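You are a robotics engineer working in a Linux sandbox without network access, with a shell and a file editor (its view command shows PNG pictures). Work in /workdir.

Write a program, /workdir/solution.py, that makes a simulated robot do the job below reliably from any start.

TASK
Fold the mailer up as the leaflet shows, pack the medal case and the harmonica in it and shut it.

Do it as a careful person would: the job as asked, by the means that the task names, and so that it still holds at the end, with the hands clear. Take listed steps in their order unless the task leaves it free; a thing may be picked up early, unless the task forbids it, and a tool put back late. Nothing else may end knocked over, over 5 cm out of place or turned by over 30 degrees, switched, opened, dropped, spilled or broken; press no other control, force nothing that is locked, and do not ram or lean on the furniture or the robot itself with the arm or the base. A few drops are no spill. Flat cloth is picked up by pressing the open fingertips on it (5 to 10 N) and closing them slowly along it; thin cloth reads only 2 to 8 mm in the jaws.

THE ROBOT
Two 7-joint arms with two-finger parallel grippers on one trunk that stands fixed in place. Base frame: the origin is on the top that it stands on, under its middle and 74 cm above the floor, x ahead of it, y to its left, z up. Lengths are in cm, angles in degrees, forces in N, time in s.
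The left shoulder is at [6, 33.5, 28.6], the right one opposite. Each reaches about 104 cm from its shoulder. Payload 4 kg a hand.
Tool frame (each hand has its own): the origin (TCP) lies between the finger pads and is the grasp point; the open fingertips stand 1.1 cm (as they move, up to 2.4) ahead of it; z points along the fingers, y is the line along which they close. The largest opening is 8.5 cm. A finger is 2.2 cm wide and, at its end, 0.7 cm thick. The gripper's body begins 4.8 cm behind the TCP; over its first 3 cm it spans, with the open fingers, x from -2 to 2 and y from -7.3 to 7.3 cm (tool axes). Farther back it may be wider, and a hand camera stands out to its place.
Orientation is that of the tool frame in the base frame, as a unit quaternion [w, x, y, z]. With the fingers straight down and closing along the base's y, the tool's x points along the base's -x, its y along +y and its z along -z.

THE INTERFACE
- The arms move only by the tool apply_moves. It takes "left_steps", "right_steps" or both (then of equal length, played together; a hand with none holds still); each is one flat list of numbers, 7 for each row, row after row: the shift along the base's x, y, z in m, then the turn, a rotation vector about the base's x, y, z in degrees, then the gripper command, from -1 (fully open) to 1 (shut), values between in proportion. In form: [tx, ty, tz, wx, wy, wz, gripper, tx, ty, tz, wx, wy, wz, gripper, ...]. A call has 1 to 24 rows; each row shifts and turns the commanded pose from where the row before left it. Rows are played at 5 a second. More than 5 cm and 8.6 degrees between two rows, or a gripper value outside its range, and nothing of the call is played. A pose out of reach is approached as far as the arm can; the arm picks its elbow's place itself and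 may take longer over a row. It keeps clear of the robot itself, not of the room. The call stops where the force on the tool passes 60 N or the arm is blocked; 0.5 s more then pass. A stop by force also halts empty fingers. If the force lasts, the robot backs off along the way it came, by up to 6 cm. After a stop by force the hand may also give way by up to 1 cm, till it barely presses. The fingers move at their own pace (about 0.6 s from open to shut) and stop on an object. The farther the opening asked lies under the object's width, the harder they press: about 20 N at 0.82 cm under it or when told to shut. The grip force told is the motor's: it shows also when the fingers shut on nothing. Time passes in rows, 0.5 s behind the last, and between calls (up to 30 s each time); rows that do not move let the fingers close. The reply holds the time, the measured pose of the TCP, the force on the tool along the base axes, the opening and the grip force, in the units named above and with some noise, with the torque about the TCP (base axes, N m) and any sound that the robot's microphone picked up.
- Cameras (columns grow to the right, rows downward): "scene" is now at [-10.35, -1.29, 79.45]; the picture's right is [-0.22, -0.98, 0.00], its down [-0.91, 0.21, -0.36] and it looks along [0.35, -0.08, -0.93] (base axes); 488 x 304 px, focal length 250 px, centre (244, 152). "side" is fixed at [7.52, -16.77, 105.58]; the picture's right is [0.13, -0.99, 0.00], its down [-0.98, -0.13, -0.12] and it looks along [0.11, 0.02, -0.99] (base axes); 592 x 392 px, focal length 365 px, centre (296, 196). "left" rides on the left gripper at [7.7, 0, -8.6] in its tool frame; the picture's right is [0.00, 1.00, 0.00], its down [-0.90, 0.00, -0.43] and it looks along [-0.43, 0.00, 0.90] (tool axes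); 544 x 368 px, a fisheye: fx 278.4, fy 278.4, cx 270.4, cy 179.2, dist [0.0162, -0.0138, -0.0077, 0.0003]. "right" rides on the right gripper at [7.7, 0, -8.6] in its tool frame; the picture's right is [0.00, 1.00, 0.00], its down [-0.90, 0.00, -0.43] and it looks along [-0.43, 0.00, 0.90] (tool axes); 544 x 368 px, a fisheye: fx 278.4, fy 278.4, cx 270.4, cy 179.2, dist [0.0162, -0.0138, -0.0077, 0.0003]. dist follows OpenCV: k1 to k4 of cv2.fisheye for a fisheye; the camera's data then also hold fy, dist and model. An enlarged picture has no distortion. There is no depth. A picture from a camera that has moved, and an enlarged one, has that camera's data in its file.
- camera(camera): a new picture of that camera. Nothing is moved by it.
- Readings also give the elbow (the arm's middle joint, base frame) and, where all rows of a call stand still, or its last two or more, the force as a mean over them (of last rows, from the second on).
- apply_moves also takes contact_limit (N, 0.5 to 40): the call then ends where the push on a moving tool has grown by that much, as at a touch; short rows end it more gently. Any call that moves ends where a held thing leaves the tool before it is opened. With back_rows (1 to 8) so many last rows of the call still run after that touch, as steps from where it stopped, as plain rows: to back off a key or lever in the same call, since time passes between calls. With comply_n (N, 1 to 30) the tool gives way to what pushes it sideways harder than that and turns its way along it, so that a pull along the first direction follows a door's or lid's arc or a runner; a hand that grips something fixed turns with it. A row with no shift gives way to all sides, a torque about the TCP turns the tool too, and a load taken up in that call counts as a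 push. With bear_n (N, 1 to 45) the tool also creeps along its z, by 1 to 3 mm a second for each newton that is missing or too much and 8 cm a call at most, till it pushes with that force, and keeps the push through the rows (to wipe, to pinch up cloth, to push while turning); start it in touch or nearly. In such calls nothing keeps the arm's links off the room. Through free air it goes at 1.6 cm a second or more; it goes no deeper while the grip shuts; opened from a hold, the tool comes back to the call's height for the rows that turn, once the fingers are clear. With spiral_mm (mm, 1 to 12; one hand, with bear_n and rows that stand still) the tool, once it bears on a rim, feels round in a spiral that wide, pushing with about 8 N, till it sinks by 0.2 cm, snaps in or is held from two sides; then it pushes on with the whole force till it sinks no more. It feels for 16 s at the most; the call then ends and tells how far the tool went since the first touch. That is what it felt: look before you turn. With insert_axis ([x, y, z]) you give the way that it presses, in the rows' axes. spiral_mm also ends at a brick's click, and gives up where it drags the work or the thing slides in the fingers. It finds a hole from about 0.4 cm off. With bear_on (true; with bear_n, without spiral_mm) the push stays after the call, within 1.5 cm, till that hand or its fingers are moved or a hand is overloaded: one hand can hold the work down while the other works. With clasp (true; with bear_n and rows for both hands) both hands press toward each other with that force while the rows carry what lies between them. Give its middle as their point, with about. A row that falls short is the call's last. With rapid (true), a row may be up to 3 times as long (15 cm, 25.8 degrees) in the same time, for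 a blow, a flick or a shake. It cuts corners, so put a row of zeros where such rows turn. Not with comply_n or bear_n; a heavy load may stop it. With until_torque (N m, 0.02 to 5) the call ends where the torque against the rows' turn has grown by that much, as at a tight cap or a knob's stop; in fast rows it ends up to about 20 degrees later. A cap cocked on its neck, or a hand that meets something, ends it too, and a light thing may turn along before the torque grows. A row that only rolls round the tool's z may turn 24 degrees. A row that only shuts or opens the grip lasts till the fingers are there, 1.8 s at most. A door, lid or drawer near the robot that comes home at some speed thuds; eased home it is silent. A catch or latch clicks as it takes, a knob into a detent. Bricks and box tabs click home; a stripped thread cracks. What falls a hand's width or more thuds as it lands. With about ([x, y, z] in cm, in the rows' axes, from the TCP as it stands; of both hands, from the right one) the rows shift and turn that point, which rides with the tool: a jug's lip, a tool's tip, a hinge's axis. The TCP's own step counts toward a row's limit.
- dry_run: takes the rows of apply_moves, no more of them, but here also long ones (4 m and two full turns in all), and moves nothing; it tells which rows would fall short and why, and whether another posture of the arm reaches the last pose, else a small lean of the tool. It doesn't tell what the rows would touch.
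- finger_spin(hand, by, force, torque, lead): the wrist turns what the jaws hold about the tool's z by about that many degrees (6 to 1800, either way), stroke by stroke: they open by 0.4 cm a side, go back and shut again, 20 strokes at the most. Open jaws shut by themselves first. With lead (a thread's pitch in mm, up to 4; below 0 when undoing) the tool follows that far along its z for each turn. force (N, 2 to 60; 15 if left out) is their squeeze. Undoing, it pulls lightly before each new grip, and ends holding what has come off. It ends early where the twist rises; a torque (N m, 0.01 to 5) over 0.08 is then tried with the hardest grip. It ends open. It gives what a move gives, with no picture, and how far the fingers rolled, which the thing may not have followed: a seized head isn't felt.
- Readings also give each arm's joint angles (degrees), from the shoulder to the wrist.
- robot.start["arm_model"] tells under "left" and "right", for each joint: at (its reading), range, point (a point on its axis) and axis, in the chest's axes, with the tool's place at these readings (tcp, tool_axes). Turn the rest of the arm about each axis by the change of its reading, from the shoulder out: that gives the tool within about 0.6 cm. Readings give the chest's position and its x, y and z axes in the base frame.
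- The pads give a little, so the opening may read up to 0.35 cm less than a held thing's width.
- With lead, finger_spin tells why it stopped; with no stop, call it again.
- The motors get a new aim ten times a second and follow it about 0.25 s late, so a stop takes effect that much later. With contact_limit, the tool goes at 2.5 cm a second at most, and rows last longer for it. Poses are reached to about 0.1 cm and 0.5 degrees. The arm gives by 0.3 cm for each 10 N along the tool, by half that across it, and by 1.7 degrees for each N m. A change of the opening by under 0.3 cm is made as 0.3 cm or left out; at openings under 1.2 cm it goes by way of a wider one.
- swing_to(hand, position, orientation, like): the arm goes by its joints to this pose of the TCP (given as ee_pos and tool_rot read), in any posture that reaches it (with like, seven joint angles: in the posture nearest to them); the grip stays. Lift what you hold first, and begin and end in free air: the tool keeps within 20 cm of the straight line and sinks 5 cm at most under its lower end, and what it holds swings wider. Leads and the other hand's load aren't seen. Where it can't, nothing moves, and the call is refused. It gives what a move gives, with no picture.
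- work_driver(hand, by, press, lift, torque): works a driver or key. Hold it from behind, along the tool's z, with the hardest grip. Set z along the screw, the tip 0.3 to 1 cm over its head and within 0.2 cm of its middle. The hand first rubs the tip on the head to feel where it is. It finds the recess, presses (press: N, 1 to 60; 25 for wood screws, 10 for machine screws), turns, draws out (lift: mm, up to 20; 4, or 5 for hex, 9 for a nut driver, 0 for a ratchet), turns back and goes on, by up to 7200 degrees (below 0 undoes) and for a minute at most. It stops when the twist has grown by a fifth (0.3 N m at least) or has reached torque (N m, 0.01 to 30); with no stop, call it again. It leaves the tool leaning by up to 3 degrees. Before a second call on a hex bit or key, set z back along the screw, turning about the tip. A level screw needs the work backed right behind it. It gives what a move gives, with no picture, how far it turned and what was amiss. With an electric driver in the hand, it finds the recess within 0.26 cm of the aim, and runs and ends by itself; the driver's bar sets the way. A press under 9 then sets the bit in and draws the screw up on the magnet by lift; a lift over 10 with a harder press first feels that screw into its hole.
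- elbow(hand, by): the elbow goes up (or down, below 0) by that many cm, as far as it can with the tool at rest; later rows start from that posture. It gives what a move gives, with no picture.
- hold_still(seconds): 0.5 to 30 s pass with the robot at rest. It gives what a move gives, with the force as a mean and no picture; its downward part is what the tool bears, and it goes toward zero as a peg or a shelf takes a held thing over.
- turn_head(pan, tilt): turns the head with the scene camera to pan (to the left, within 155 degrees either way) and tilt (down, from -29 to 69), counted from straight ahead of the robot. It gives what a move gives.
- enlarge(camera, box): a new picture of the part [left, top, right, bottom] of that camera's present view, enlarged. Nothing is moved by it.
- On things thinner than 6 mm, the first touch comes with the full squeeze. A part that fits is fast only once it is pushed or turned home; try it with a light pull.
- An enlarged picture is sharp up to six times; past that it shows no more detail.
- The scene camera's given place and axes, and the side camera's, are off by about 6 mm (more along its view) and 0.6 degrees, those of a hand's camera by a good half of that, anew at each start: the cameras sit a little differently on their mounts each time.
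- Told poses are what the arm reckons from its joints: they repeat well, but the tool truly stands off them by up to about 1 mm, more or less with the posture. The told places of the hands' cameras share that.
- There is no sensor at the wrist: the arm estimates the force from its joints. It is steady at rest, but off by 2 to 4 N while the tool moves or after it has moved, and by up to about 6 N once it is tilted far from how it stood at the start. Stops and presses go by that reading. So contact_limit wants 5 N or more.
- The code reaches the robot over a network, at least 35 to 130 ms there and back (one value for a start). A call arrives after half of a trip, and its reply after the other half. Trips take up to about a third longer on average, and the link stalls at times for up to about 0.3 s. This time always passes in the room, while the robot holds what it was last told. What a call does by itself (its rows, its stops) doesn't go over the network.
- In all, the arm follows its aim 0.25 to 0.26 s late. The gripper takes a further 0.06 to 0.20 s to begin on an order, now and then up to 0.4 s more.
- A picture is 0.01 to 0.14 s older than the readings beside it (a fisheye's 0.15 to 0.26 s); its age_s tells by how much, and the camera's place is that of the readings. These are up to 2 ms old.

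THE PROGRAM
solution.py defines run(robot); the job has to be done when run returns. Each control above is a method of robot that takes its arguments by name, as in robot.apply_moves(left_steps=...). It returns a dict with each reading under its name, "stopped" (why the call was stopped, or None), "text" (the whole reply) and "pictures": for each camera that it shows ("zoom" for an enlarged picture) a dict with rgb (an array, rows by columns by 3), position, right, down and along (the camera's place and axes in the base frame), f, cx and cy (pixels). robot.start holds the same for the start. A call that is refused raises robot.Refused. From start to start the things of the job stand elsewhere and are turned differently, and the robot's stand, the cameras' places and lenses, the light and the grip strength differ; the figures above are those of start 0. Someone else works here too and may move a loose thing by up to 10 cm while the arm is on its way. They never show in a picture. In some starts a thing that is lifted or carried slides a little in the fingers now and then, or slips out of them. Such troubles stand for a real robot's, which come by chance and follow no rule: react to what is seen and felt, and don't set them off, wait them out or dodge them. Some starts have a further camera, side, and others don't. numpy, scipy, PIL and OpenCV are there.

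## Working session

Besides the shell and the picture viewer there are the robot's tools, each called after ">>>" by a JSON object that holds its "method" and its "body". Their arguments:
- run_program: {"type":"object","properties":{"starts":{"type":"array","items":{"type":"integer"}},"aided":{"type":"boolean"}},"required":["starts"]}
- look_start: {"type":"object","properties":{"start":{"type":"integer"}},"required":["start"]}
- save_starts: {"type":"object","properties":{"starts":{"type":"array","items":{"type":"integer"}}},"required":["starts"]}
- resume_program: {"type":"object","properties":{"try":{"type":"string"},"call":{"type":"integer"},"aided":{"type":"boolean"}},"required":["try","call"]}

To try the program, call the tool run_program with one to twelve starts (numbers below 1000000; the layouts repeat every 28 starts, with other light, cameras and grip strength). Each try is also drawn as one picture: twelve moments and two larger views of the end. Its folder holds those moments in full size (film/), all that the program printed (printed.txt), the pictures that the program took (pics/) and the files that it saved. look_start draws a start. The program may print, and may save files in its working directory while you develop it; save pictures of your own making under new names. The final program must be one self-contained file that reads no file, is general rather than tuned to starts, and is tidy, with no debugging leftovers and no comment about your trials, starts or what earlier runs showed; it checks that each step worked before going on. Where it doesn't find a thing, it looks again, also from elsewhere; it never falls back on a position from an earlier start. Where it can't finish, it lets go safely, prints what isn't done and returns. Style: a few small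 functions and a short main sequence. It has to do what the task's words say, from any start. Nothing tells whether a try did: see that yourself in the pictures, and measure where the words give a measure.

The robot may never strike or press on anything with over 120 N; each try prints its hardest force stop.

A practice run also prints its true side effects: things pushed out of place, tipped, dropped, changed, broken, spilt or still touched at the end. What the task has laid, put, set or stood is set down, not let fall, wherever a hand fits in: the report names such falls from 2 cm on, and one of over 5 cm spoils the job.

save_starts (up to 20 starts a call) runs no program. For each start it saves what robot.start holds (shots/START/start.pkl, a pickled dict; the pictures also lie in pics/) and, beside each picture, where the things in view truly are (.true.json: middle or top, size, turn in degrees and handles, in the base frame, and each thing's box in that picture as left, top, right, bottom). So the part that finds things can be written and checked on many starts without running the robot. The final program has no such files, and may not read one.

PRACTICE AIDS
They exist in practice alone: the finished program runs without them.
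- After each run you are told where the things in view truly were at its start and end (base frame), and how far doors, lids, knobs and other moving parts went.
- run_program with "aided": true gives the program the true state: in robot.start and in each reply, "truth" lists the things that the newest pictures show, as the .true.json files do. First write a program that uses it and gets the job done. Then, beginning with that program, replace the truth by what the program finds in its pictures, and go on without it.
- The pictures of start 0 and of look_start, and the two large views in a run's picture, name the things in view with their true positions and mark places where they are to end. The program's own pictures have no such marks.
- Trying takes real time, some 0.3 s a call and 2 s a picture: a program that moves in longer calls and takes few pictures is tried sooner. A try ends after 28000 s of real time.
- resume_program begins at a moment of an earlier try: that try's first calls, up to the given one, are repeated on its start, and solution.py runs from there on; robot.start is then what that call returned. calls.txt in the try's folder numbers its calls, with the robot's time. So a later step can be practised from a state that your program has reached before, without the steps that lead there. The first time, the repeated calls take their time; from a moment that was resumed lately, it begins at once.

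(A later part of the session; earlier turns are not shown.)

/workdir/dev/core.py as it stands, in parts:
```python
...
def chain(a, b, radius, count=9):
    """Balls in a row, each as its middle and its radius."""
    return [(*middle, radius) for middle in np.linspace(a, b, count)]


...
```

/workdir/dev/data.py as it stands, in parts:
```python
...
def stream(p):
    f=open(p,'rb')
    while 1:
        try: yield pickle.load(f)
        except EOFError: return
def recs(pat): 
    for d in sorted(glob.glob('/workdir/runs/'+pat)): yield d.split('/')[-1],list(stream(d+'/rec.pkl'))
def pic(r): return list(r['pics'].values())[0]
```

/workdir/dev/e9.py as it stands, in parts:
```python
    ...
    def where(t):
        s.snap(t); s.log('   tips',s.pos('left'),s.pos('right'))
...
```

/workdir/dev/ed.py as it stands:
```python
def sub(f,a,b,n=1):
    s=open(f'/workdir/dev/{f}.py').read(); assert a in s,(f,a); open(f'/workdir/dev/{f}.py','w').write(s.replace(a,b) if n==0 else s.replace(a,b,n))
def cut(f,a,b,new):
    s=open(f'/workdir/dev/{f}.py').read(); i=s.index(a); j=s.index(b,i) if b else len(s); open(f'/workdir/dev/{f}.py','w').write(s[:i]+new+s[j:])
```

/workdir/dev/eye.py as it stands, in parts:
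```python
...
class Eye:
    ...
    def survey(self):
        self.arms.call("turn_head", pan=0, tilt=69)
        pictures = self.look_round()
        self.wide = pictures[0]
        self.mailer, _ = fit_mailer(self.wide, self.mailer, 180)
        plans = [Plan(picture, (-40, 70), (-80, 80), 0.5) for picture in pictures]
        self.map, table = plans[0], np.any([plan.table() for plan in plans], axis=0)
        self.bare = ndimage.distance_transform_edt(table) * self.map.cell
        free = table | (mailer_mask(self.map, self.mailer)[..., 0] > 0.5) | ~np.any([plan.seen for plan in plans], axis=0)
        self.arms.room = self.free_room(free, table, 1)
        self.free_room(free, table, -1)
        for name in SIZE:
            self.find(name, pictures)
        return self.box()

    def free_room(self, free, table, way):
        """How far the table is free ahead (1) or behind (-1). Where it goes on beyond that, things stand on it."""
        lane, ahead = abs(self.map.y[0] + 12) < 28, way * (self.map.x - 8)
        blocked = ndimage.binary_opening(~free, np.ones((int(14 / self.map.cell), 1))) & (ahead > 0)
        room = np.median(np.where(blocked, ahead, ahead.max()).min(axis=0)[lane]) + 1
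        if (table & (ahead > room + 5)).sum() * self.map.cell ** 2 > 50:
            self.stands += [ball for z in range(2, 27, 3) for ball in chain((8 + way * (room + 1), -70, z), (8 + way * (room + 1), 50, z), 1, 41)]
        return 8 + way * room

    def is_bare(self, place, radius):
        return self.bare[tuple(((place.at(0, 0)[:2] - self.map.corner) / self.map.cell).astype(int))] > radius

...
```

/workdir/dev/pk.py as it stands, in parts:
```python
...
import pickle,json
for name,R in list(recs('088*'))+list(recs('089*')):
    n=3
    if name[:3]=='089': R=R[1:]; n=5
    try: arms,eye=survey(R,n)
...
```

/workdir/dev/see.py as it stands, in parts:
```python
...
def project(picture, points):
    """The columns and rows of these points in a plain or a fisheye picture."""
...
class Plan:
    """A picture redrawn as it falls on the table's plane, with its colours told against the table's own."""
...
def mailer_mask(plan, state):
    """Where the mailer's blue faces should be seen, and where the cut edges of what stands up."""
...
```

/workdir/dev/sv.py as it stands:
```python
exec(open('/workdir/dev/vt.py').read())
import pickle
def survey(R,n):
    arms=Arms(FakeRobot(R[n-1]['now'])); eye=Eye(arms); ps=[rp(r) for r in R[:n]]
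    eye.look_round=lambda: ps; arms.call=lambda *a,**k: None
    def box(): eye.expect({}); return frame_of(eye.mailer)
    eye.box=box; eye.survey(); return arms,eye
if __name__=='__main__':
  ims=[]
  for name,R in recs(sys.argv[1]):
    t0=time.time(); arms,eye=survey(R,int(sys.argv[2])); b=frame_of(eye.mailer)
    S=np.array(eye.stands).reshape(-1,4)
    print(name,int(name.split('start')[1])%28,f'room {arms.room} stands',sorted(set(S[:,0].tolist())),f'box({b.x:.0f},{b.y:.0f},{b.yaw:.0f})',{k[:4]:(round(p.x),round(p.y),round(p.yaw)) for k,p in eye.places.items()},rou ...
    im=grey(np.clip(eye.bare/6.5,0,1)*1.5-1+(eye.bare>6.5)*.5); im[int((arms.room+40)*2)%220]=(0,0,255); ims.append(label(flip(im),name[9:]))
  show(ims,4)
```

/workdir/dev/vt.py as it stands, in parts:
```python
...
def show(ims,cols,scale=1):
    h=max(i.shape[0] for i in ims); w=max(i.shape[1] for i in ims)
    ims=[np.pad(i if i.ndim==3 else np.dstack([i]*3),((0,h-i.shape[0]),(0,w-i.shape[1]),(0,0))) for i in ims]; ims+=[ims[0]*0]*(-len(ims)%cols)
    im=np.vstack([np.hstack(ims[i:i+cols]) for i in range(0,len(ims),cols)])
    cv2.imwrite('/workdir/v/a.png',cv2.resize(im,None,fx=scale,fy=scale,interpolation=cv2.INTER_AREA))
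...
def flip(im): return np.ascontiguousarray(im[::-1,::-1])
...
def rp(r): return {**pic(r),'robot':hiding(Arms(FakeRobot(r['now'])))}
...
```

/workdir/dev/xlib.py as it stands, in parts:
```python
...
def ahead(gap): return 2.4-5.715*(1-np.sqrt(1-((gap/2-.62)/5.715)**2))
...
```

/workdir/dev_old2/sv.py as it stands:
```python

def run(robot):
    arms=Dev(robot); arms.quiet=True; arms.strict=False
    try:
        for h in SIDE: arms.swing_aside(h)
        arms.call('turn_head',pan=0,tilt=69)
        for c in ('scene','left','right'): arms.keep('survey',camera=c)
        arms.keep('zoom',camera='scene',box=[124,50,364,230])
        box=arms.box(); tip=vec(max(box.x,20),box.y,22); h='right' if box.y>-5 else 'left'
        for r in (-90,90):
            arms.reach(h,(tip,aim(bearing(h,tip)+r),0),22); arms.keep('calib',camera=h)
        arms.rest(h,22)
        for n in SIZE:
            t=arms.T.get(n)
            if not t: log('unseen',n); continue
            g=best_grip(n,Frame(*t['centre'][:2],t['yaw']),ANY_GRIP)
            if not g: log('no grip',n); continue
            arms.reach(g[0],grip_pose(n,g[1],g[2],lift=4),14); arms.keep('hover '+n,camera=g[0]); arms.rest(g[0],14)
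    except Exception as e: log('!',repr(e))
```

```bash
cd /workdir; cat dev/data.py; ls runs | sort -V | tail -30; cat runs/108_start0/log.txt | cut -c1-220 | head -60
```

```text
import pickle,glob
def stream(p):
    f=open(p,'rb')
    while 1:
        try: yield pickle.load(f)
        except EOFError: return
def recs(pat): 
    for d in sorted(glob.glob('/workdir/runs/'+pat)): yield d.split('/')[-1],list(stream(d+'/rec.pkl'))
def pic(r): return list(r['pics'].values())[0]
088_start241
088_start270
088_start302
088_start332
088_start362
088_start391
089_start19
090_start19
091_start19
092_start19
093_start19
094_start19
095_start19
096_start19
097_start19
098_start19
099_start2
099_start19
100_start2
101_start2
102_start2
103_start2
104_start2
105_start2
106_start2
107_start2
108_start0
108_start3
108_start13
108_start22
#3 t9 clear_arms box=(17.3,1.6,-166.0,0) meda=(20.3,-32.7,1.0,-5.0,0) harm=(0.8,17.5,1.0,19.0,0)
#19 t40 FIND meda (20.1,-32.0,-6) err(-0.15,0.75,-0.5) z1.0 tilt0
#19 t40 FIND harm (-0.3,17.7,18) err(-1.11,0.20,-1.0) z1.0 tilt0
room 30.5 stands 0
#25 t57 SEES right True meda (20.7,-32.2,-5) err(0.40,0.47,0.0) z1.0 tilt0
#39 t76 SEES right True meda (22.1,-45.6,119) err(0.25,0.30,-1.0) z1.0 tilt0
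  ! RETRY the medal case is not put aside
#43 t83 packing_grip meda=(21.9,-45.9,1.0,-60.0,0)
#46 t=96 l[-0.6, 17.4, 9.2] F[0, 0, 0] g5.7 j147,38,8,122,13,64,-168 sw-3 e-16,18,62 the left wrist leant on something, up to 63 N hardest press of base, trunk or arm so far: 60 N stopped in row 18 (left hand): the arm w
  ! RETRY the way of the left hand is blocked
  ! reach again left ['g', 'packing_grip', 'pick_up']
#47 t=98 l[-6.4, 15.6, 12.6] F[2, 1, 2] g5.7 j130,10,6,132,-2,47,-141 sw0 e2,27,70 the left wrist leant on something, up to 5 N hardest press of base, trunk or arm so far: 60 N
#49 t=102 l[-7.7, 15.3, 13.4] F[0, 0, 2] g5.7 j149,36,6,108,10,78,-166 sw-2 e-15,20,63 the left wrist leant on something, up to 56 N hardest press of base, trunk or arm so far: 60 N stopped in row 8 (left hand): the arm 
  ! RETRY the way of the left hand is blocked
  ! reach again left ['g', 'packing_grip', 'pick_up']
#50 t=104 l[-13.4, 13.5, 17.3] F[3, 2, 1] g5.7 j139,9,5,121,-1,56,-152 sw1 e1,28,70 hardest press of base, trunk or arm so far: 60 N
#52 t=107 l[-11.8, 13.7, 17.3] F[1, 1, 2] g5.7 j149,33,6,100,9,86,-165 sw-1 e-14,21,64 hardest press of base, trunk or arm so far: 60 N stopped in row 9 (left hand): the force on the tool passed its limit at 60 N (the re
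Trouble: the way of the left hand is blocked ['run', 'do_job', 'g', 'packing_grip', 'pick_up', 'reach', 'tries']
```

```bash
cd /workdir && cat > /tmp/a.py <<'E'
exec(open('/workdir/dev/vt.py').read())
ims=[]
for nm in ('108_start0','108_start22'):
    R=list(stream(f'/workdir/runs/{nm}/rec.pkl'))
    R=[r for r in R if isinstance(r['tag'],list)][:5]
    ims+= [pic(r)['rgb'][...,::-1].copy() for r in R]+[np.zeros((10,10,3),np.uint8)]
    print({k:(v.get('centre') or v.get('top'),v.get('size'),v.get('yaw')) for k,v in R[-1]['T'].items() if not k.startswith('mailer ')})
show(ims,3,0.9)
E
python3 /tmp/a.py
```

```text
{'mailer': ([17.3, 1.6, 0.2], [18.6, 11.3, 0.3], 104.0), 'medal case': ([20.3, -32.7, 1.0], [8.8, 5.2, 1.9], -5.0), 'harmonica': ([0.8, 17.5, 1.0], [10.2, 2.7, 1.9], 19.0), 'fan vane': ([-20.5, -83.7, 3.0], [9.7, 4.2, 3.3], -90.0), 'vane holder': ([-13.5, -77.5, 1.3], [5.6, 19.0, 2.6], 90.0)}
{'mailer': ([6.1, 17.5, 0.2], [18.6, 11.3, 0.3], 92.0), 'medal case': ([13.5, -17.8, 1.0], [8.8, 5.2, 1.9], -157.0), 'harmonica': ([-0.3, 53.5, 1.0], [10.2, 2.7, 1.9], -5.0), 'fan vane': ([-23.5, -63.7, 3.0], [9.7, 4.2, 3.3], -90.0)}
```

View /workdir/v/a.png

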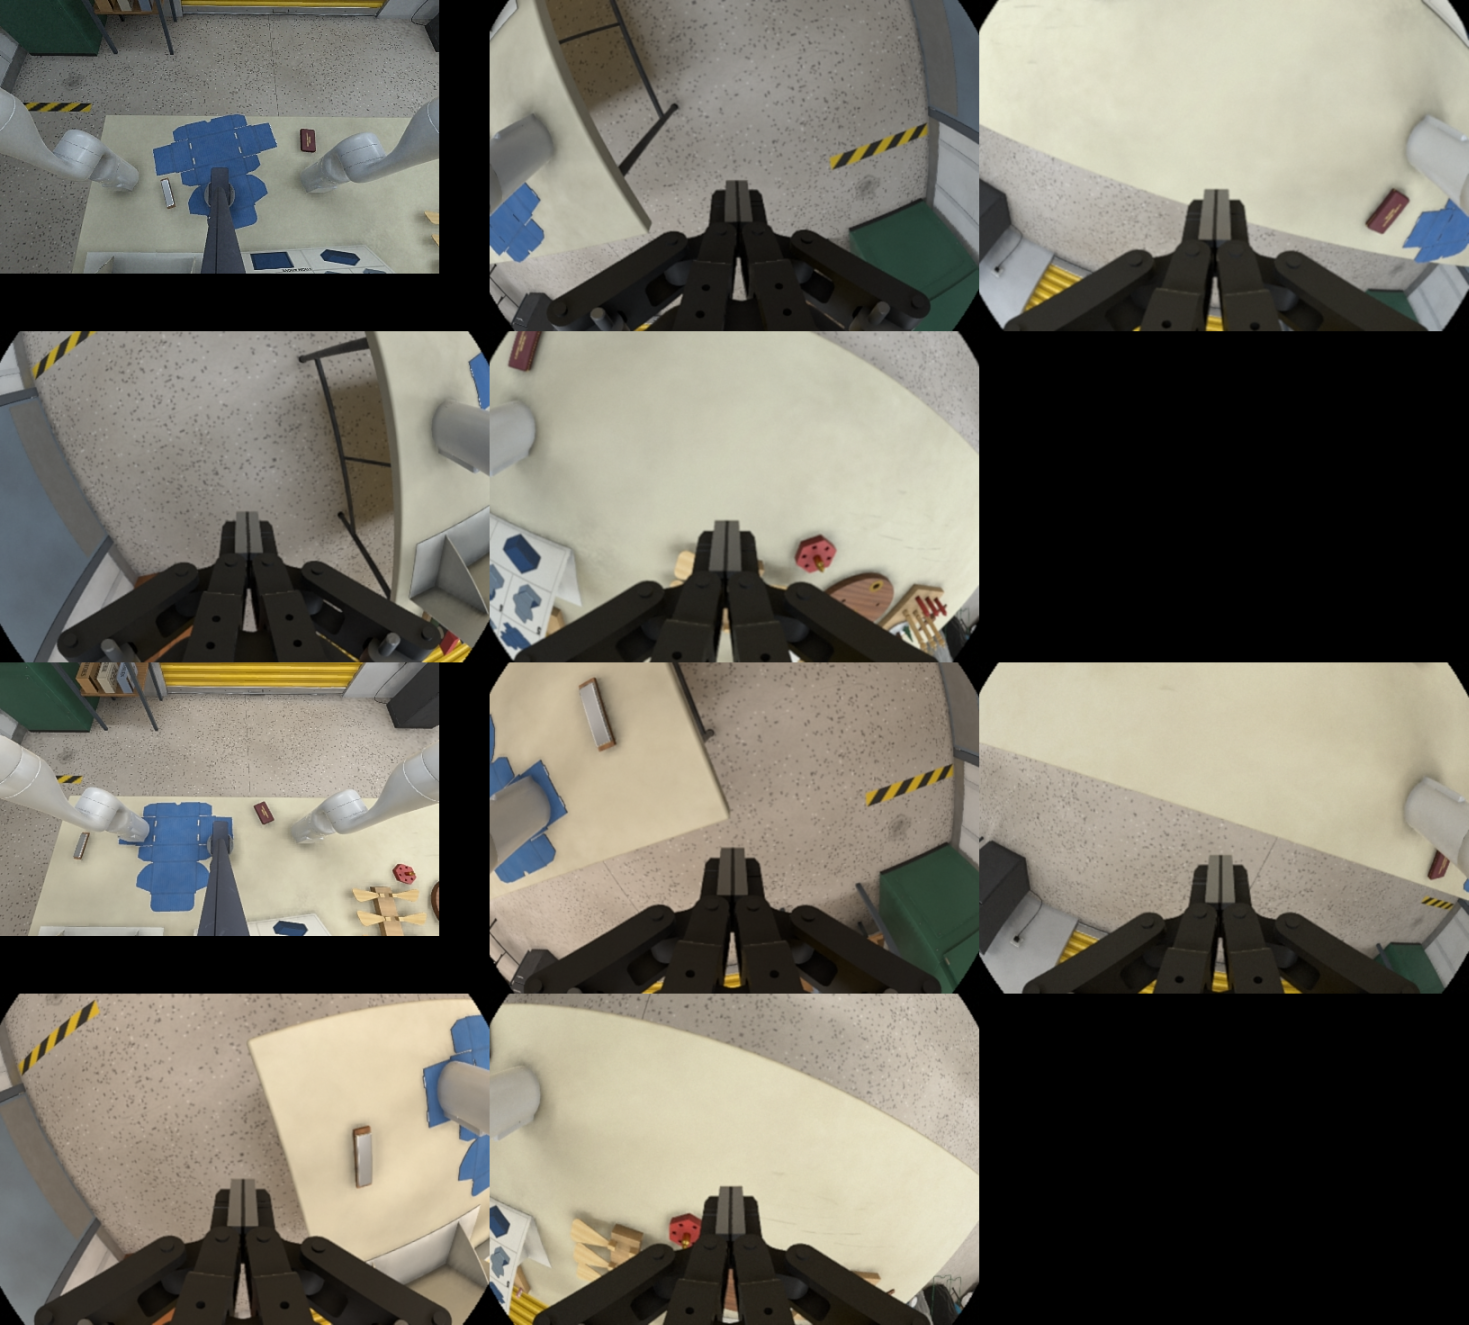

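```bash
cd /workdir && cat > /tmp/b.py <<'E'
import glob,json
for s in range(28):
    T={}
    for f in glob.glob(f'/workdir/shots/{s}/pics/*.true.json'):
        d=json.load(open(f)); d=d if isinstance(d,list) else d.get('things',d)
        for t in d: T[t['name']]=t
    print(s,[(n,t.get('centre') or t.get('top'),t.get('yaw')) for n,t in T.items() if not n.startswith(('mailer','medal','harm'))][:4])
E
python3 /tmp/b.py | cut -c1-200
python3 - <<'E'
exec(open('/workdir/dev/ed.py').read())
sub('/workdir/dev/eye.py',"""        self.arms.room = self.free_room(free, table, 1)
        self.free_room(free, table, -1)
""","""        self.arms.room, behind = (self.free_room(free, way) for way in (1, -1))
        crowded = (table & (self.map.x > self.arms.room + 5)).sum() * self.map.cell ** 2 > 50
        for x in [behind - 1] + [self.arms.room + 1] * int(crowded):
            self.stands += [ball for z in range(2, 27, 3) for ball in chain((x, -70, z), (x, 50, z), 1, 41)]
""")
sub('/workdir/dev/eye.py','''    def free_room(self, free, table, way):
        """How far the table is free ahead (1) or behind (-1). Where it goes on beyond that, things stand on it."""''','''    def free_room(self, free, way):
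        """The x up to which the table is free ahead (1) or behind (-1)."""''')
sub('/workdir/dev/eye.py','''        room = np.median(np.where(blocked, ahead, ahead.max()).min(axis=0)[lane]) + 1
        if (table & (ahead > room + 5)).sum() * self.map.cell ** 2 > 50:
            self.stands += [ball for z in range(2, 27, 3) for ball in chain((8 + way * (room + 1), -70, z), (8 + way * (room + 1), 50, z), 1, 41)]
        return 8 + way * room
''','''        return 8 + way * (np.median(np.where(blocked, ahead, ahead.max()).min(axis=0)[lane]) + 1)
''')
E
cat dev/ed.py
sed -i "s/for name,R in list(recs('088\*'))+list(recs('089\*')):/for name,R in list(recs('088*'))+list(recs('089*'))+list(recs('107*'))+list(recs('108*')):/; s/if name\[:3\]=='089': R=R\[1:\]; n=5/if name[:3]>='089': R=R[1:]; n=5/" dev/pk.py; python3 dev/pk.py
```

```text
0 []
1 []
2 [('dock leaflet', [51.9, -35.0, 13.3], 90.0), ('desktop drive', [74.0, -39.0, 8.4], 0.0), ('wiping dock', [71.0, -13.0, 3.1], 90.0), ('laptop drive', [71.0, 11.0, 6.0], 0.0)]
3 [('wiping dock', [71.0, -13.0, 3.1], 90.0), ('laptop drive', [71.0, 17.0, 6.0], 180.0), ('dock leaflet', [51.9, -35.0, 13.3], 90.0), ('memory stick', [80.0, 14.0, 4.6], 0.0)]
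4 []
5 []
6 []
7 []
8 []
9 [('dock leaflet', [51.9, -25.0, 13.3], 90.0), ('laptop drive', [71.0, 27.0, 6.0], 180.0), ('desktop drive', [74.0, -36.0, 8.4], 180.0)]
10 []
11 [('dock leaflet', [51.9, -35.0, 13.3], 90.0)]
12 []
13 [('dock leaflet', [46.9, -40.0, 13.3], 90.0), ('desktop drive', [69.0, -44.0, 8.4], 0.0), ('drive holder', [69.0, -47.5, 1.5], 90.0), ('laptop drive', [66.0, 12.0, 6.0], 180.0)]
14 [('laptop drive', [66.0, 12.0, 6.0], 180.0), ('dock leaflet', [46.9, -40.0, 13.3], 90.0), ('wiping dock', [66.0, -18.0, 3.1], 90.0), ('memory stick', [75.0, 18.0, 4.6], 180.0)]
15 []
16 []
17 []
18 []
19 [('fan vane', [-1.5, -66.3, 3.0], 90.0)]
20 []
21 []
22 []
23 [('dock leaflet', [-21.9, 45.0, 13.3], -90.0)]
24 []
25 []
26 [('fan vane', [-15.5, -88.7, 3.0], -90.0), ('vane holder', [-8.5, -82.5, 1.3], 90.0)]
27 []
def sub(f,a,b,n=1):
    s=open(f'/workdir/dev/{f}.py').read(); assert a in s,(f,a); open(f'/workdir/dev/{f}.py','w').write(s.replace(a,b) if n==0 else s.replace(a,b,n))
def cut(f,a,b,new):
    s=open(f'/workdir/dev/{f}.py').read(); i=s.index(a); j=s.index(b,i) if b else len(s); open(f'/workdir/dev/{f}.py','w').write(s[:i]+new+s[j:])
6 room 37.5 st[] box(24,20,145)
    meda (8,-11,44) -> left way-136 lean0 spot(16,58,0) then left 8 n4 0.5s
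    harm (1,56,82) stays left lean8
9 room 42.5 st[43.5] box(13,-1,-10)
    meda (18,30,5) -> left way5 lean28 spot(16,52,30) then left 12 n3 0.9s
    harm (17,-35,106) -> left way-98 lean-40 spot(4,60,0) then left 0 n22 1.5s
11 room 43.0 st[44.0] box(14,-12,7)
    meda (11,16,145) -> right way145 lean-8 spot(28,-40,-150) then right 8 n4 1.8s
    harm (5,-48,44) stays right lean28
13 room 37.0 st[38.0] box(3,-16,8)
    meda (16,9,24) -> left way24 lean-4 spot(14,58,-180) then left 8 n4 1.4s
    harm (18,-37,108) -> right way108 lean-32 spot(16,-50,60) then right 20 n3 0.4s
17 room 36.5 st[] box(23,5,-154)
    meda (8,-23,17) -> right way-163 lean-40 spot(28,-40,-150) then right 8 n4 0.3s
    harm (25,40,98) -> right way98 lean-20 spot(14,-48,150) then right 20 n3 1.3s
18 room 35.5 st[] box(21,26,-161)
    meda (15,-7,168) -> right way-12 lean0 spot(16,-58,0) then right 8 n4 0.5s
    harm (16,59,149) stays left lean0
22 room 20.0 st[] box(6,17,-178)
    meda (13,-18,23) -> right way23 lean24 spot(12,-52,-60) then right 12 n3 2.0s
    harm (0,53,175) stays left lean20
24 room 34.5 st[] box(19,17,157)
    meda (27,-13,122) -> right way122 lean0 spot(16,-58,0) then right 8 n4 0.4s
    harm (16,59,141) stays left lean0
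26 room 36.0 st[-16.0] box(17,-6,153)
    meda (19,-50,2) stays right lean16
    harm (17,27,37) -> right way25 lean12 spot(26,-38,0) then right 12 n5 1.0s
088_start391 the harmonica is not seen
2 room 37.5 st[] box(11,-15,9)
    meda (23,13,62) -> left way62 lean0 spot(16,58,0) then left 8 n4 0.5s
    harm (21,-47,130) stays right lean12
4 room 37.0 st[] box(21,22,165)
    meda (20,-15,160) -> left way160 lean0 spot(12,60,0) then left 8 n8 0.5s
    harm (25,53,154) stays left lean0
19 room 37.5 st[] box(20,-1,153)
    meda (16,-40,58) -> right way34 lean36 spot(28,-42,0) then right 8 n4 0.2s
    harm (28,41,156) stays left lean-8
107_start2 the medal case is not seen
0 room 30.5 st[] box(16,2,-166)
    meda (20,-32,-6) -> right way-6 lean24 spot(22,-46,-60) then right 12 n3 0.3s
    harm (-0,18,18) -> left way18 lean-48 spot(10,-54,-120) then right 12 n6 2.5s
13 room 32.5 st[33.5] box(2,-16,8)
    meda (16,9,24) -> left way24 lean0 spot(10,60,0) then left 8 n8 0.7s
    harm (19,-37,107) -> right way107 lean-32 spot(20,-50,60) then right 20 n3 0.4s
22 room 22.0 st[] box(7,18,-179)
    meda (14,-18,23) -> right way23 lean20 spot(12,-52,-60) then right 12 n3 1.5s
    harm (-1,53,-5) stays left lean20
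3 room 37.0 st[38.0] box(13,-17,3)
    meda (18,20,79) -> left way79 lean-24 spot(24,46,-90) then left 12 n3 3.6s
    harm (26,-45,135) stays right lean8Traceback (most recent call last):
  File "<stdin>", line 2, in <module>
  File "<string>", line 2, in sub
FileNotFoundError: [Errno 2] No such file or directory: '/workdir/dev//workdir/dev/eye.py.py'
```

```bash
cd /workdir && python3 - <<'E'
exec(open('/workdir/dev/ed.py').read())
sub('eye',"""        self.arms.room = self.free_room(free, table, 1)
        self.free_room(free, table, -1)
""","""        self.arms.room, behind = (self.free_room(free, way) for way in (1, -1))
        crowded = (table & (self.map.x > self.arms.room + 5)).sum() * self.map.cell ** 2 > 50
        for x in [behind - 1] + [self.arms.room + 1] * int(crowded):
            self.stands += [ball for z in range(2, 27, 3) for ball in chain((x, -70, z), (x, 50, z), 1, 41)]
""")
sub('eye','''    def free_room(self, free, table, way):
        """How far the table is free ahead (1) or behind (-1). Where it goes on beyond that, things stand on it."""''','''    def free_room(self, free, way):
        """The x up to which the table is free ahead (1) or behind (-1)."""''')
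sub('eye','''        room = np.median(np.where(blocked, ahead, ahead.max()).min(axis=0)[lane]) + 1
        if (table & (ahead > room + 5)).sum() * self.map.cell ** 2 > 50:
            self.stands += [ball for z in range(2, 27, 3) for ball in chain((8 + way * (room + 1), -70, z), (8 + way * (room + 1), 50, z), 1, 41)]
        return 8 + way * room
''','''        return 8 + way * (np.median(np.where(blocked, ahead, ahead.max()).min(axis=0)[lane]) + 1)
''')
E
sed -i "s/+list(recs('107\*'))//" dev/pk.py; python3 dev/pk.py
```

```text
6 room 37.5 st[-42.0] box(24,20,145)
    meda (8,-11,44) -> left way-136 lean0 spot(16,58,0) then left 8 n4 0.5s
    harm (1,56,82) stays left lean8
9 room 42.5 st[-16.0, 43.5] box(13,-1,-10)
    meda (18,30,5) -> left way5 lean28 spot(16,52,30) then left 12 n3 1.1s
    harm (17,-35,106) -> left way-98 lean-40 spot(4,60,0) then left 0 n22 1.7s
11 room 43.0 st[-7.0, 44.0] box(14,-12,7)
    meda (11,16,145) -> right way145 lean-8 spot(28,-40,-150) then right 8 n4 1.8s
    harm (5,-48,44) -> right way-112 lean24 spot(26,38,-60) then left 24 n4 0.4s
13 room 37.0 st[-14.5, 38.0] box(3,-16,8)
    meda (16,9,24) -> left way24 lean-4 spot(14,58,-180) then left 8 n4 1.7s
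    harm (18,-37,108) -> right way108 lean-32 spot(16,-50,60) then right 20 n3 0.5s
17 room 36.5 st[-14.5] box(23,5,-154)
    meda (8,-23,17) -> right way-163 lean-40 spot(28,-40,-150) then right 8 n4 0.3s
    harm (25,40,98) -> right way98 lean-20 spot(14,-48,150) then right 20 n3 1.3s
18 room 35.5 st[-42.0] box(21,26,-161)
    meda (15,-7,168) -> right way-12 lean0 spot(16,-58,0) then right 8 n4 0.5s
    harm (16,59,149) stays left lean0
22 room 20.0 st[-42.0] box(6,17,-178)
    meda (13,-18,23) -> right way23 lean24 spot(12,-52,-60) then right 12 n3 2.1s
    harm (0,53,175) stays left lean20
24 room 34.5 st[-42.0] box(19,17,157)
    meda (27,-13,122) -> right way122 lean0 spot(16,-58,0) then right 8 n4 0.6s
    harm (16,59,141) stays left lean0
26 room 36.0 st[-16.0] box(17,-6,153)
    meda (19,-50,2) stays right lean16
    harm (17,27,37) -> right way25 lean12 spot(26,-38,0) then right 12 n5 1.1s
088_start391 the harmonica is not seen
2 room 37.5 st[-16.0] box(11,-15,9)
    meda (23,13,62) -> left way62 lean0 spot(16,58,0) then left 8 n4 0.6s
    harm (21,-47,130) stays right lean12
4 room 37.0 st[-42.0] box(21,22,165)
    meda (20,-15,160) -> left way160 lean0 spot(12,60,0) then left 8 n8 0.5s
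    harm (25,53,154) stays left lean0
19 room 37.5 st[-42.0] box(20,-1,153)
    meda (16,-40,58) -> right way34 lean36 spot(28,-42,0) then right 8 n4 0.2s
    harm (28,41,156) stays left lean-8
0 room 30.5 st[-42.0] box(16,2,-166)
    meda (20,-32,-6) -> right way-6 lean24 spot(22,-46,-60) then right 12 n3 0.4s
    harm (-0,18,18) -> left way18 lean-48 spot(10,-54,-120) then right 12 n6 2.7s
13 room 32.5 st[-42.0, 33.5] box(2,-16,8)
    meda (16,9,24) -> left way24 lean0 spot(10,60,0) then left 8 n8 0.7s
    harm (19,-37,107) -> right way107 lean-32 spot(20,-50,60) then right 20 n3 0.4s
22 room 22.0 st[-42.0] box(7,18,-179)
    meda (14,-18,23) -> right way23 lean20 spot(12,-52,-60) then right 12 n3 1.6s
    harm (-1,53,-5) stays left lean20
3 room 37.0 st[-42.0, 38.0] box(13,-17,3)
    meda (18,20,79) -> left way79 lean-24 spot(24,46,-90) then left 12 n3 3.7s
    harm (26,-45,135) stays right lean8
```

```bash
cd /workdir && python3 - <<'E'
exec(open('/workdir/dev/ed.py').read())
sub('eye',"""        free = table | (mailer_mask(self.map, self.mailer)[..., 0] > 0.5) | ~np.any([plan.seen for plan in plans], axis=0)
""","""        unknown = self.map.hidden & ~np.any([plan.seen for plan in plans], axis=0)
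        free = table | unknown | (mailer_mask(self.map, self.mailer)[..., 0] > 0.5)
""")
E
python3 dev/pk.py | grep -A2 room
```

```text
6 room 37.5 st[-42.0] box(24,20,145)
    meda (8,-11,44) -> left way-136 lean0 spot(16,58,0) then left 8 n4 0.6s
    harm (1,56,82) stays left lean8
9 room 42.5 st[-16.0, 43.5] box(13,-1,-10)
    meda (18,30,5) -> left way5 lean28 spot(16,52,30) then left 12 n3 1.0s
    harm (17,-35,106) -> left way-98 lean-40 spot(4,60,0) then left 0 n22 1.5s
11 room 43.0 st[-7.0, 44.0] box(14,-12,7)
    meda (11,16,145) -> right way145 lean-8 spot(28,-40,-150) then right 8 n4 1.8s
    harm (5,-48,44) -> right way-112 lean24 spot(26,38,-60) then left 24 n4 0.3s
13 room 37.0 st[-14.5, 38.0] box(3,-16,8)
    meda (16,9,24) -> left way24 lean-4 spot(14,58,-180) then left 8 n4 1.4s
    harm (18,-37,108) -> right way108 lean-32 spot(16,-50,60) then right 20 n3 0.4s
17 room 36.5 st[-14.5] box(23,5,-154)
    meda (8,-23,17) -> right way-163 lean-40 spot(28,-40,-150) then right 8 n4 0.3s
    harm (25,40,98) -> right way98 lean-20 spot(14,-48,150) then right 20 n3 1.3s
18 room 35.5 st[-42.0] box(21,26,-161)
    meda (15,-7,168) -> right way-12 lean0 spot(16,-58,0) then right 8 n4 0.5s
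    harm (16,59,149) stays left lean0
22 room 20.0 st[-26.5] box(6,17,-178)
    meda (13,-18,23) -> right way23 lean24 spot(12,-52,-60) then right 12 n3 2.0s
    harm (0,53,175) stays left lean20
24 room 34.5 st[-42.0] box(19,17,157)
    meda (27,-13,122) -> right way122 lean0 spot(16,-58,0) then right 8 n4 0.5s
    harm (16,59,141) stays left lean0
26 room 36.0 st[-16.0] box(17,-6,153)
    meda (19,-50,2) stays right lean16
    harm (17,27,37) -> right way25 lean12 spot(26,-38,0) then right 12 n5 1.0s
--
2 room 37.5 st[-16.0] box(11,-15,9)
    meda (23,13,62) -> left way62 lean0 spot(16,58,0) then left 8 n4 0.5s
    harm (21,-47,130) stays right lean12
4 room 37.0 st[-42.0] box(21,22,165)
    meda (20,-15,160) -> left way160 lean0 spot(12,60,0) then left 8 n8 0.5s
    harm (25,53,154) stays left lean0
19 room 37.5 st[-42.0] box(20,-1,153)
    meda (16,-40,58) -> right way34 lean36 spot(28,-42,0) then right 8 n4 0.2s
    harm (28,41,156) stays left lean-8
0 room 30.5 st[-42.0] box(16,2,-166)
    meda (20,-32,-6) -> right way-6 lean24 spot(22,-46,-60) then right 12 n3 0.4s
    harm (-0,18,18) -> left way18 lean-48 spot(10,-54,-120) then right 12 n6 2.6s
13 room 32.5 st[-42.0, 33.5] box(2,-16,8)
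    meda (16,9,24) -> left way24 lean0 spot(10,60,0) then left 8 n8 0.7s
    harm (19,-37,107) -> right way107 lean-32 spot(20,-50,60) then right 20 n3 0.4s
22 room 22.0 st[-42.0] box(7,18,-179)
    meda (14,-18,23) -> right way23 lean20 spot(12,-52,-60) then right 12 n3 1.5s
    harm (-1,53,-5) stays left lean20
3 room 37.0 st[-42.0, 38.0] box(13,-17,3)
    meda (18,20,79) -> left way79 lean-24 spot(24,46,-90) then left 12 n3 3.6s
    harm (26,-45,135) stays right lean8
```

```bash
cd /workdir && cat > /tmp/c.py <<'E'
import sys; sys.argv=['']
__name__='x'
exec(open('/workdir/dev/sv.py').read())
ims=[]
for name,R in list(recs('108*')):
    R=R[1:6]; ps=[rp(r) for r in R]
    plans=[Plan(p,(-40,70),(-80,80),.5) for p in ps]
    table=np.any([p.table() for p in plans],axis=0); seen=np.any([p.seen for p in plans],axis=0)
    pts=np.dstack([plans[0].x,plans[0].y,0*plans[0].x]); rgb=cv2.remap(ps[0]['rgb'],*project(ps[0],pts),1)[...,::-1]
    im=np.dstack([table*255,seen*120,plans[0].hidden*200]).astype(np.uint8)
    ims+=[flip(rgb),flip(im)]
show(ims,4,1.1)
E
python3 /tmp/c.py
```

```text
(no output)
```

View /workdir/v/a.png

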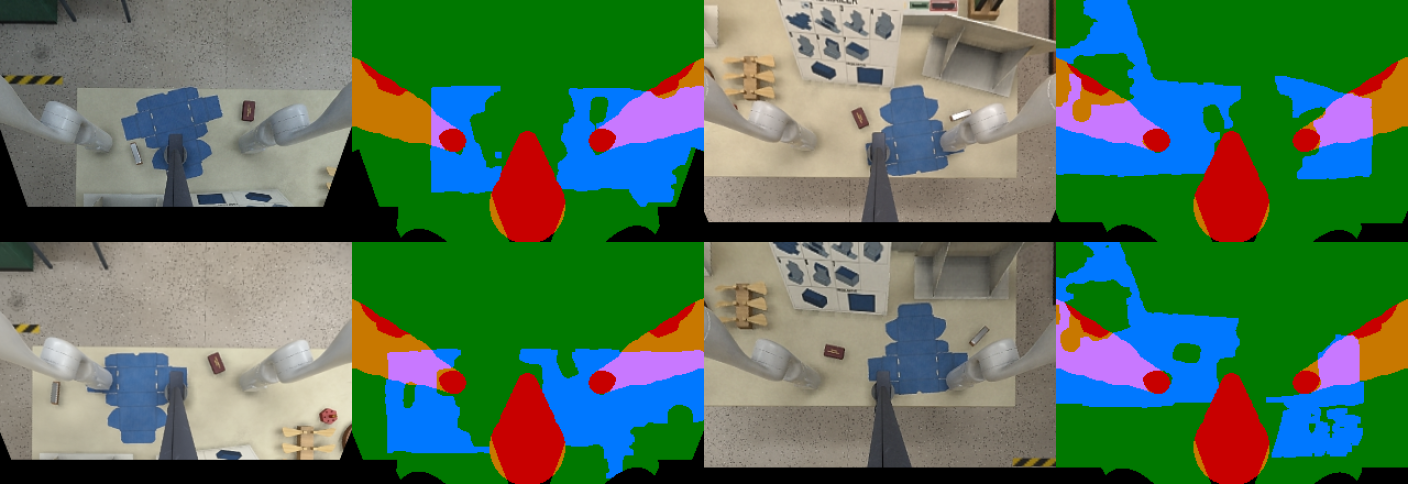

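```bash
cd /workdir && python3 - <<'E'
exec(open('/workdir/dev/ed.py').read())
cut('eye','    def free_room(self','    def is_bare','''    def free_room(self, free, way):
        """The x up to which the table is free ahead (1) or behind (-1)."""
        lane, ahead = abs(self.map.y[0] + 12) < 28, way * (self.map.x - 8)
        blocked = ndimage.binary_opening(~free, np.ones((int(14 / self.map.cell), 1)), border_value=1) & (ahead > 0)
        blocked[[0, -1], 56] = True
        return 8 + way * (np.median(np.where(blocked, ahead, np.inf).min(axis=0)[lane & blocked.any(axis=0)]) + 1)

''')
sub('eye',"        blocked[[0, -1], 56] = True\n","")
sub('eye',", border_value=1)",")")
E
python3 dev/pk.py | grep -A2 room
```

```text
6 room 37.5 st[-9.75] box(24,20,145)
    meda (8,-11,44) -> left way-136 lean0 spot(16,58,0) then left 8 n4 0.5s
    harm (1,56,82) stays left lean8
9 room 42.5 st[-7.5, 43.5] box(13,-1,-10)
    meda (18,30,5) -> left way5 lean28 spot(16,52,30) then left 12 n3 0.9s
    harm (17,-35,106) -> left way-98 lean-40 spot(4,60,0) then left 0 n22 1.5s
11 room 43.0 st[-7.0, 44.0] box(14,-12,7)
    meda (11,16,145) -> right way145 lean-8 spot(28,-40,-150) then right 8 n4 1.8s
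    harm (5,-48,44) -> right way-112 lean24 spot(26,38,-60) then left 24 n4 0.3s
13 room 36.5 st[-14.0, 37.5] box(3,-16,8)
    meda (16,9,24) -> left way24 lean-4 spot(14,58,-180) then left 8 n4 1.4s
    harm (18,-37,108) -> right way108 lean-32 spot(16,-50,60) then right 20 n3 0.4s
17 room 36.5 st[-14.5] box(23,5,-154)
    meda (8,-23,17) -> right way-163 lean-40 spot(28,-40,-150) then right 8 n4 0.3s
    harm (25,40,98) -> right way98 lean-20 spot(14,-48,150) then right 20 n3 1.3s
18 room 35.5 st[-14.5] box(21,26,-161)
    meda (15,-7,168) -> right way-12 lean0 spot(16,-58,0) then right 8 n4 0.6s
    harm (16,59,149) stays left lean0
22 room 20.0 st[-25.0] box(6,17,-178)
    meda (13,-18,23) -> right way23 lean24 spot(12,-52,-60) then right 12 n3 2.5s
    harm (0,53,175) stays left lean20
24 room 34.5 st[-16.0] box(19,17,157)
    meda (27,-13,122) -> right way122 lean0 spot(16,-58,0) then right 8 n4 0.5s
    harm (16,59,141) stays left lean0
26 room 36.0 st[-14.5] box(17,-6,153)
    meda (19,-50,2) stays right lean16
    harm (17,27,37) -> right way25 lean12 spot(26,-38,0) then right 12 n5 1.1s
--
2 room 37.5 st[-6.5] box(11,-15,9)
    meda (23,13,62) -> left way62 lean0 spot(16,58,0) then left 8 n4 0.6s
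    harm (21,-47,130) stays right lean12
4 room 37.0 st[-12.5] box(21,22,165)
    meda (20,-15,160) -> left way160 lean0 spot(12,60,0) then left 8 n8 0.5s
    harm (25,53,154) stays left lean0
19 room 37.5 st[-13.5] box(20,-1,153)
    meda (16,-40,58) -> right way34 lean36 spot(28,-42,0) then right 8 n4 0.2s
    harm (28,41,156) stays left lean-8
0 room 30.5 st[-19.0] box(16,2,-166)
    meda (20,-32,-6) -> right way-6 lean24 spot(22,-46,-60) then right 12 n3 0.5s
    harm (-0,18,18) -> right way6 lean32 spot(8,-50,-120) then right 20 n3 2.3s
13 room 32.5 st[-13.5, 33.5] box(2,-16,8)
    meda (16,9,24) -> left way24 lean0 spot(10,60,0) then left 8 n8 0.8s
    harm (19,-37,107) -> right way107 lean-32 spot(20,-50,60) then right 20 n3 0.4s
22 room 22.0 st[-25.5] box(7,18,-179)
    meda (14,-18,23) -> right way23 lean20 spot(12,-52,-60) then right 12 n3 1.6s
    harm (-1,53,-5) stays left lean20
3 room 37.0 st[-5.5, 38.0] box(13,-17,3)
    meda (18,20,79) -> left way79 lean-24 spot(24,46,-90) then left 12 n3 3.9s
    harm (26,-45,135) stays right lean8
```

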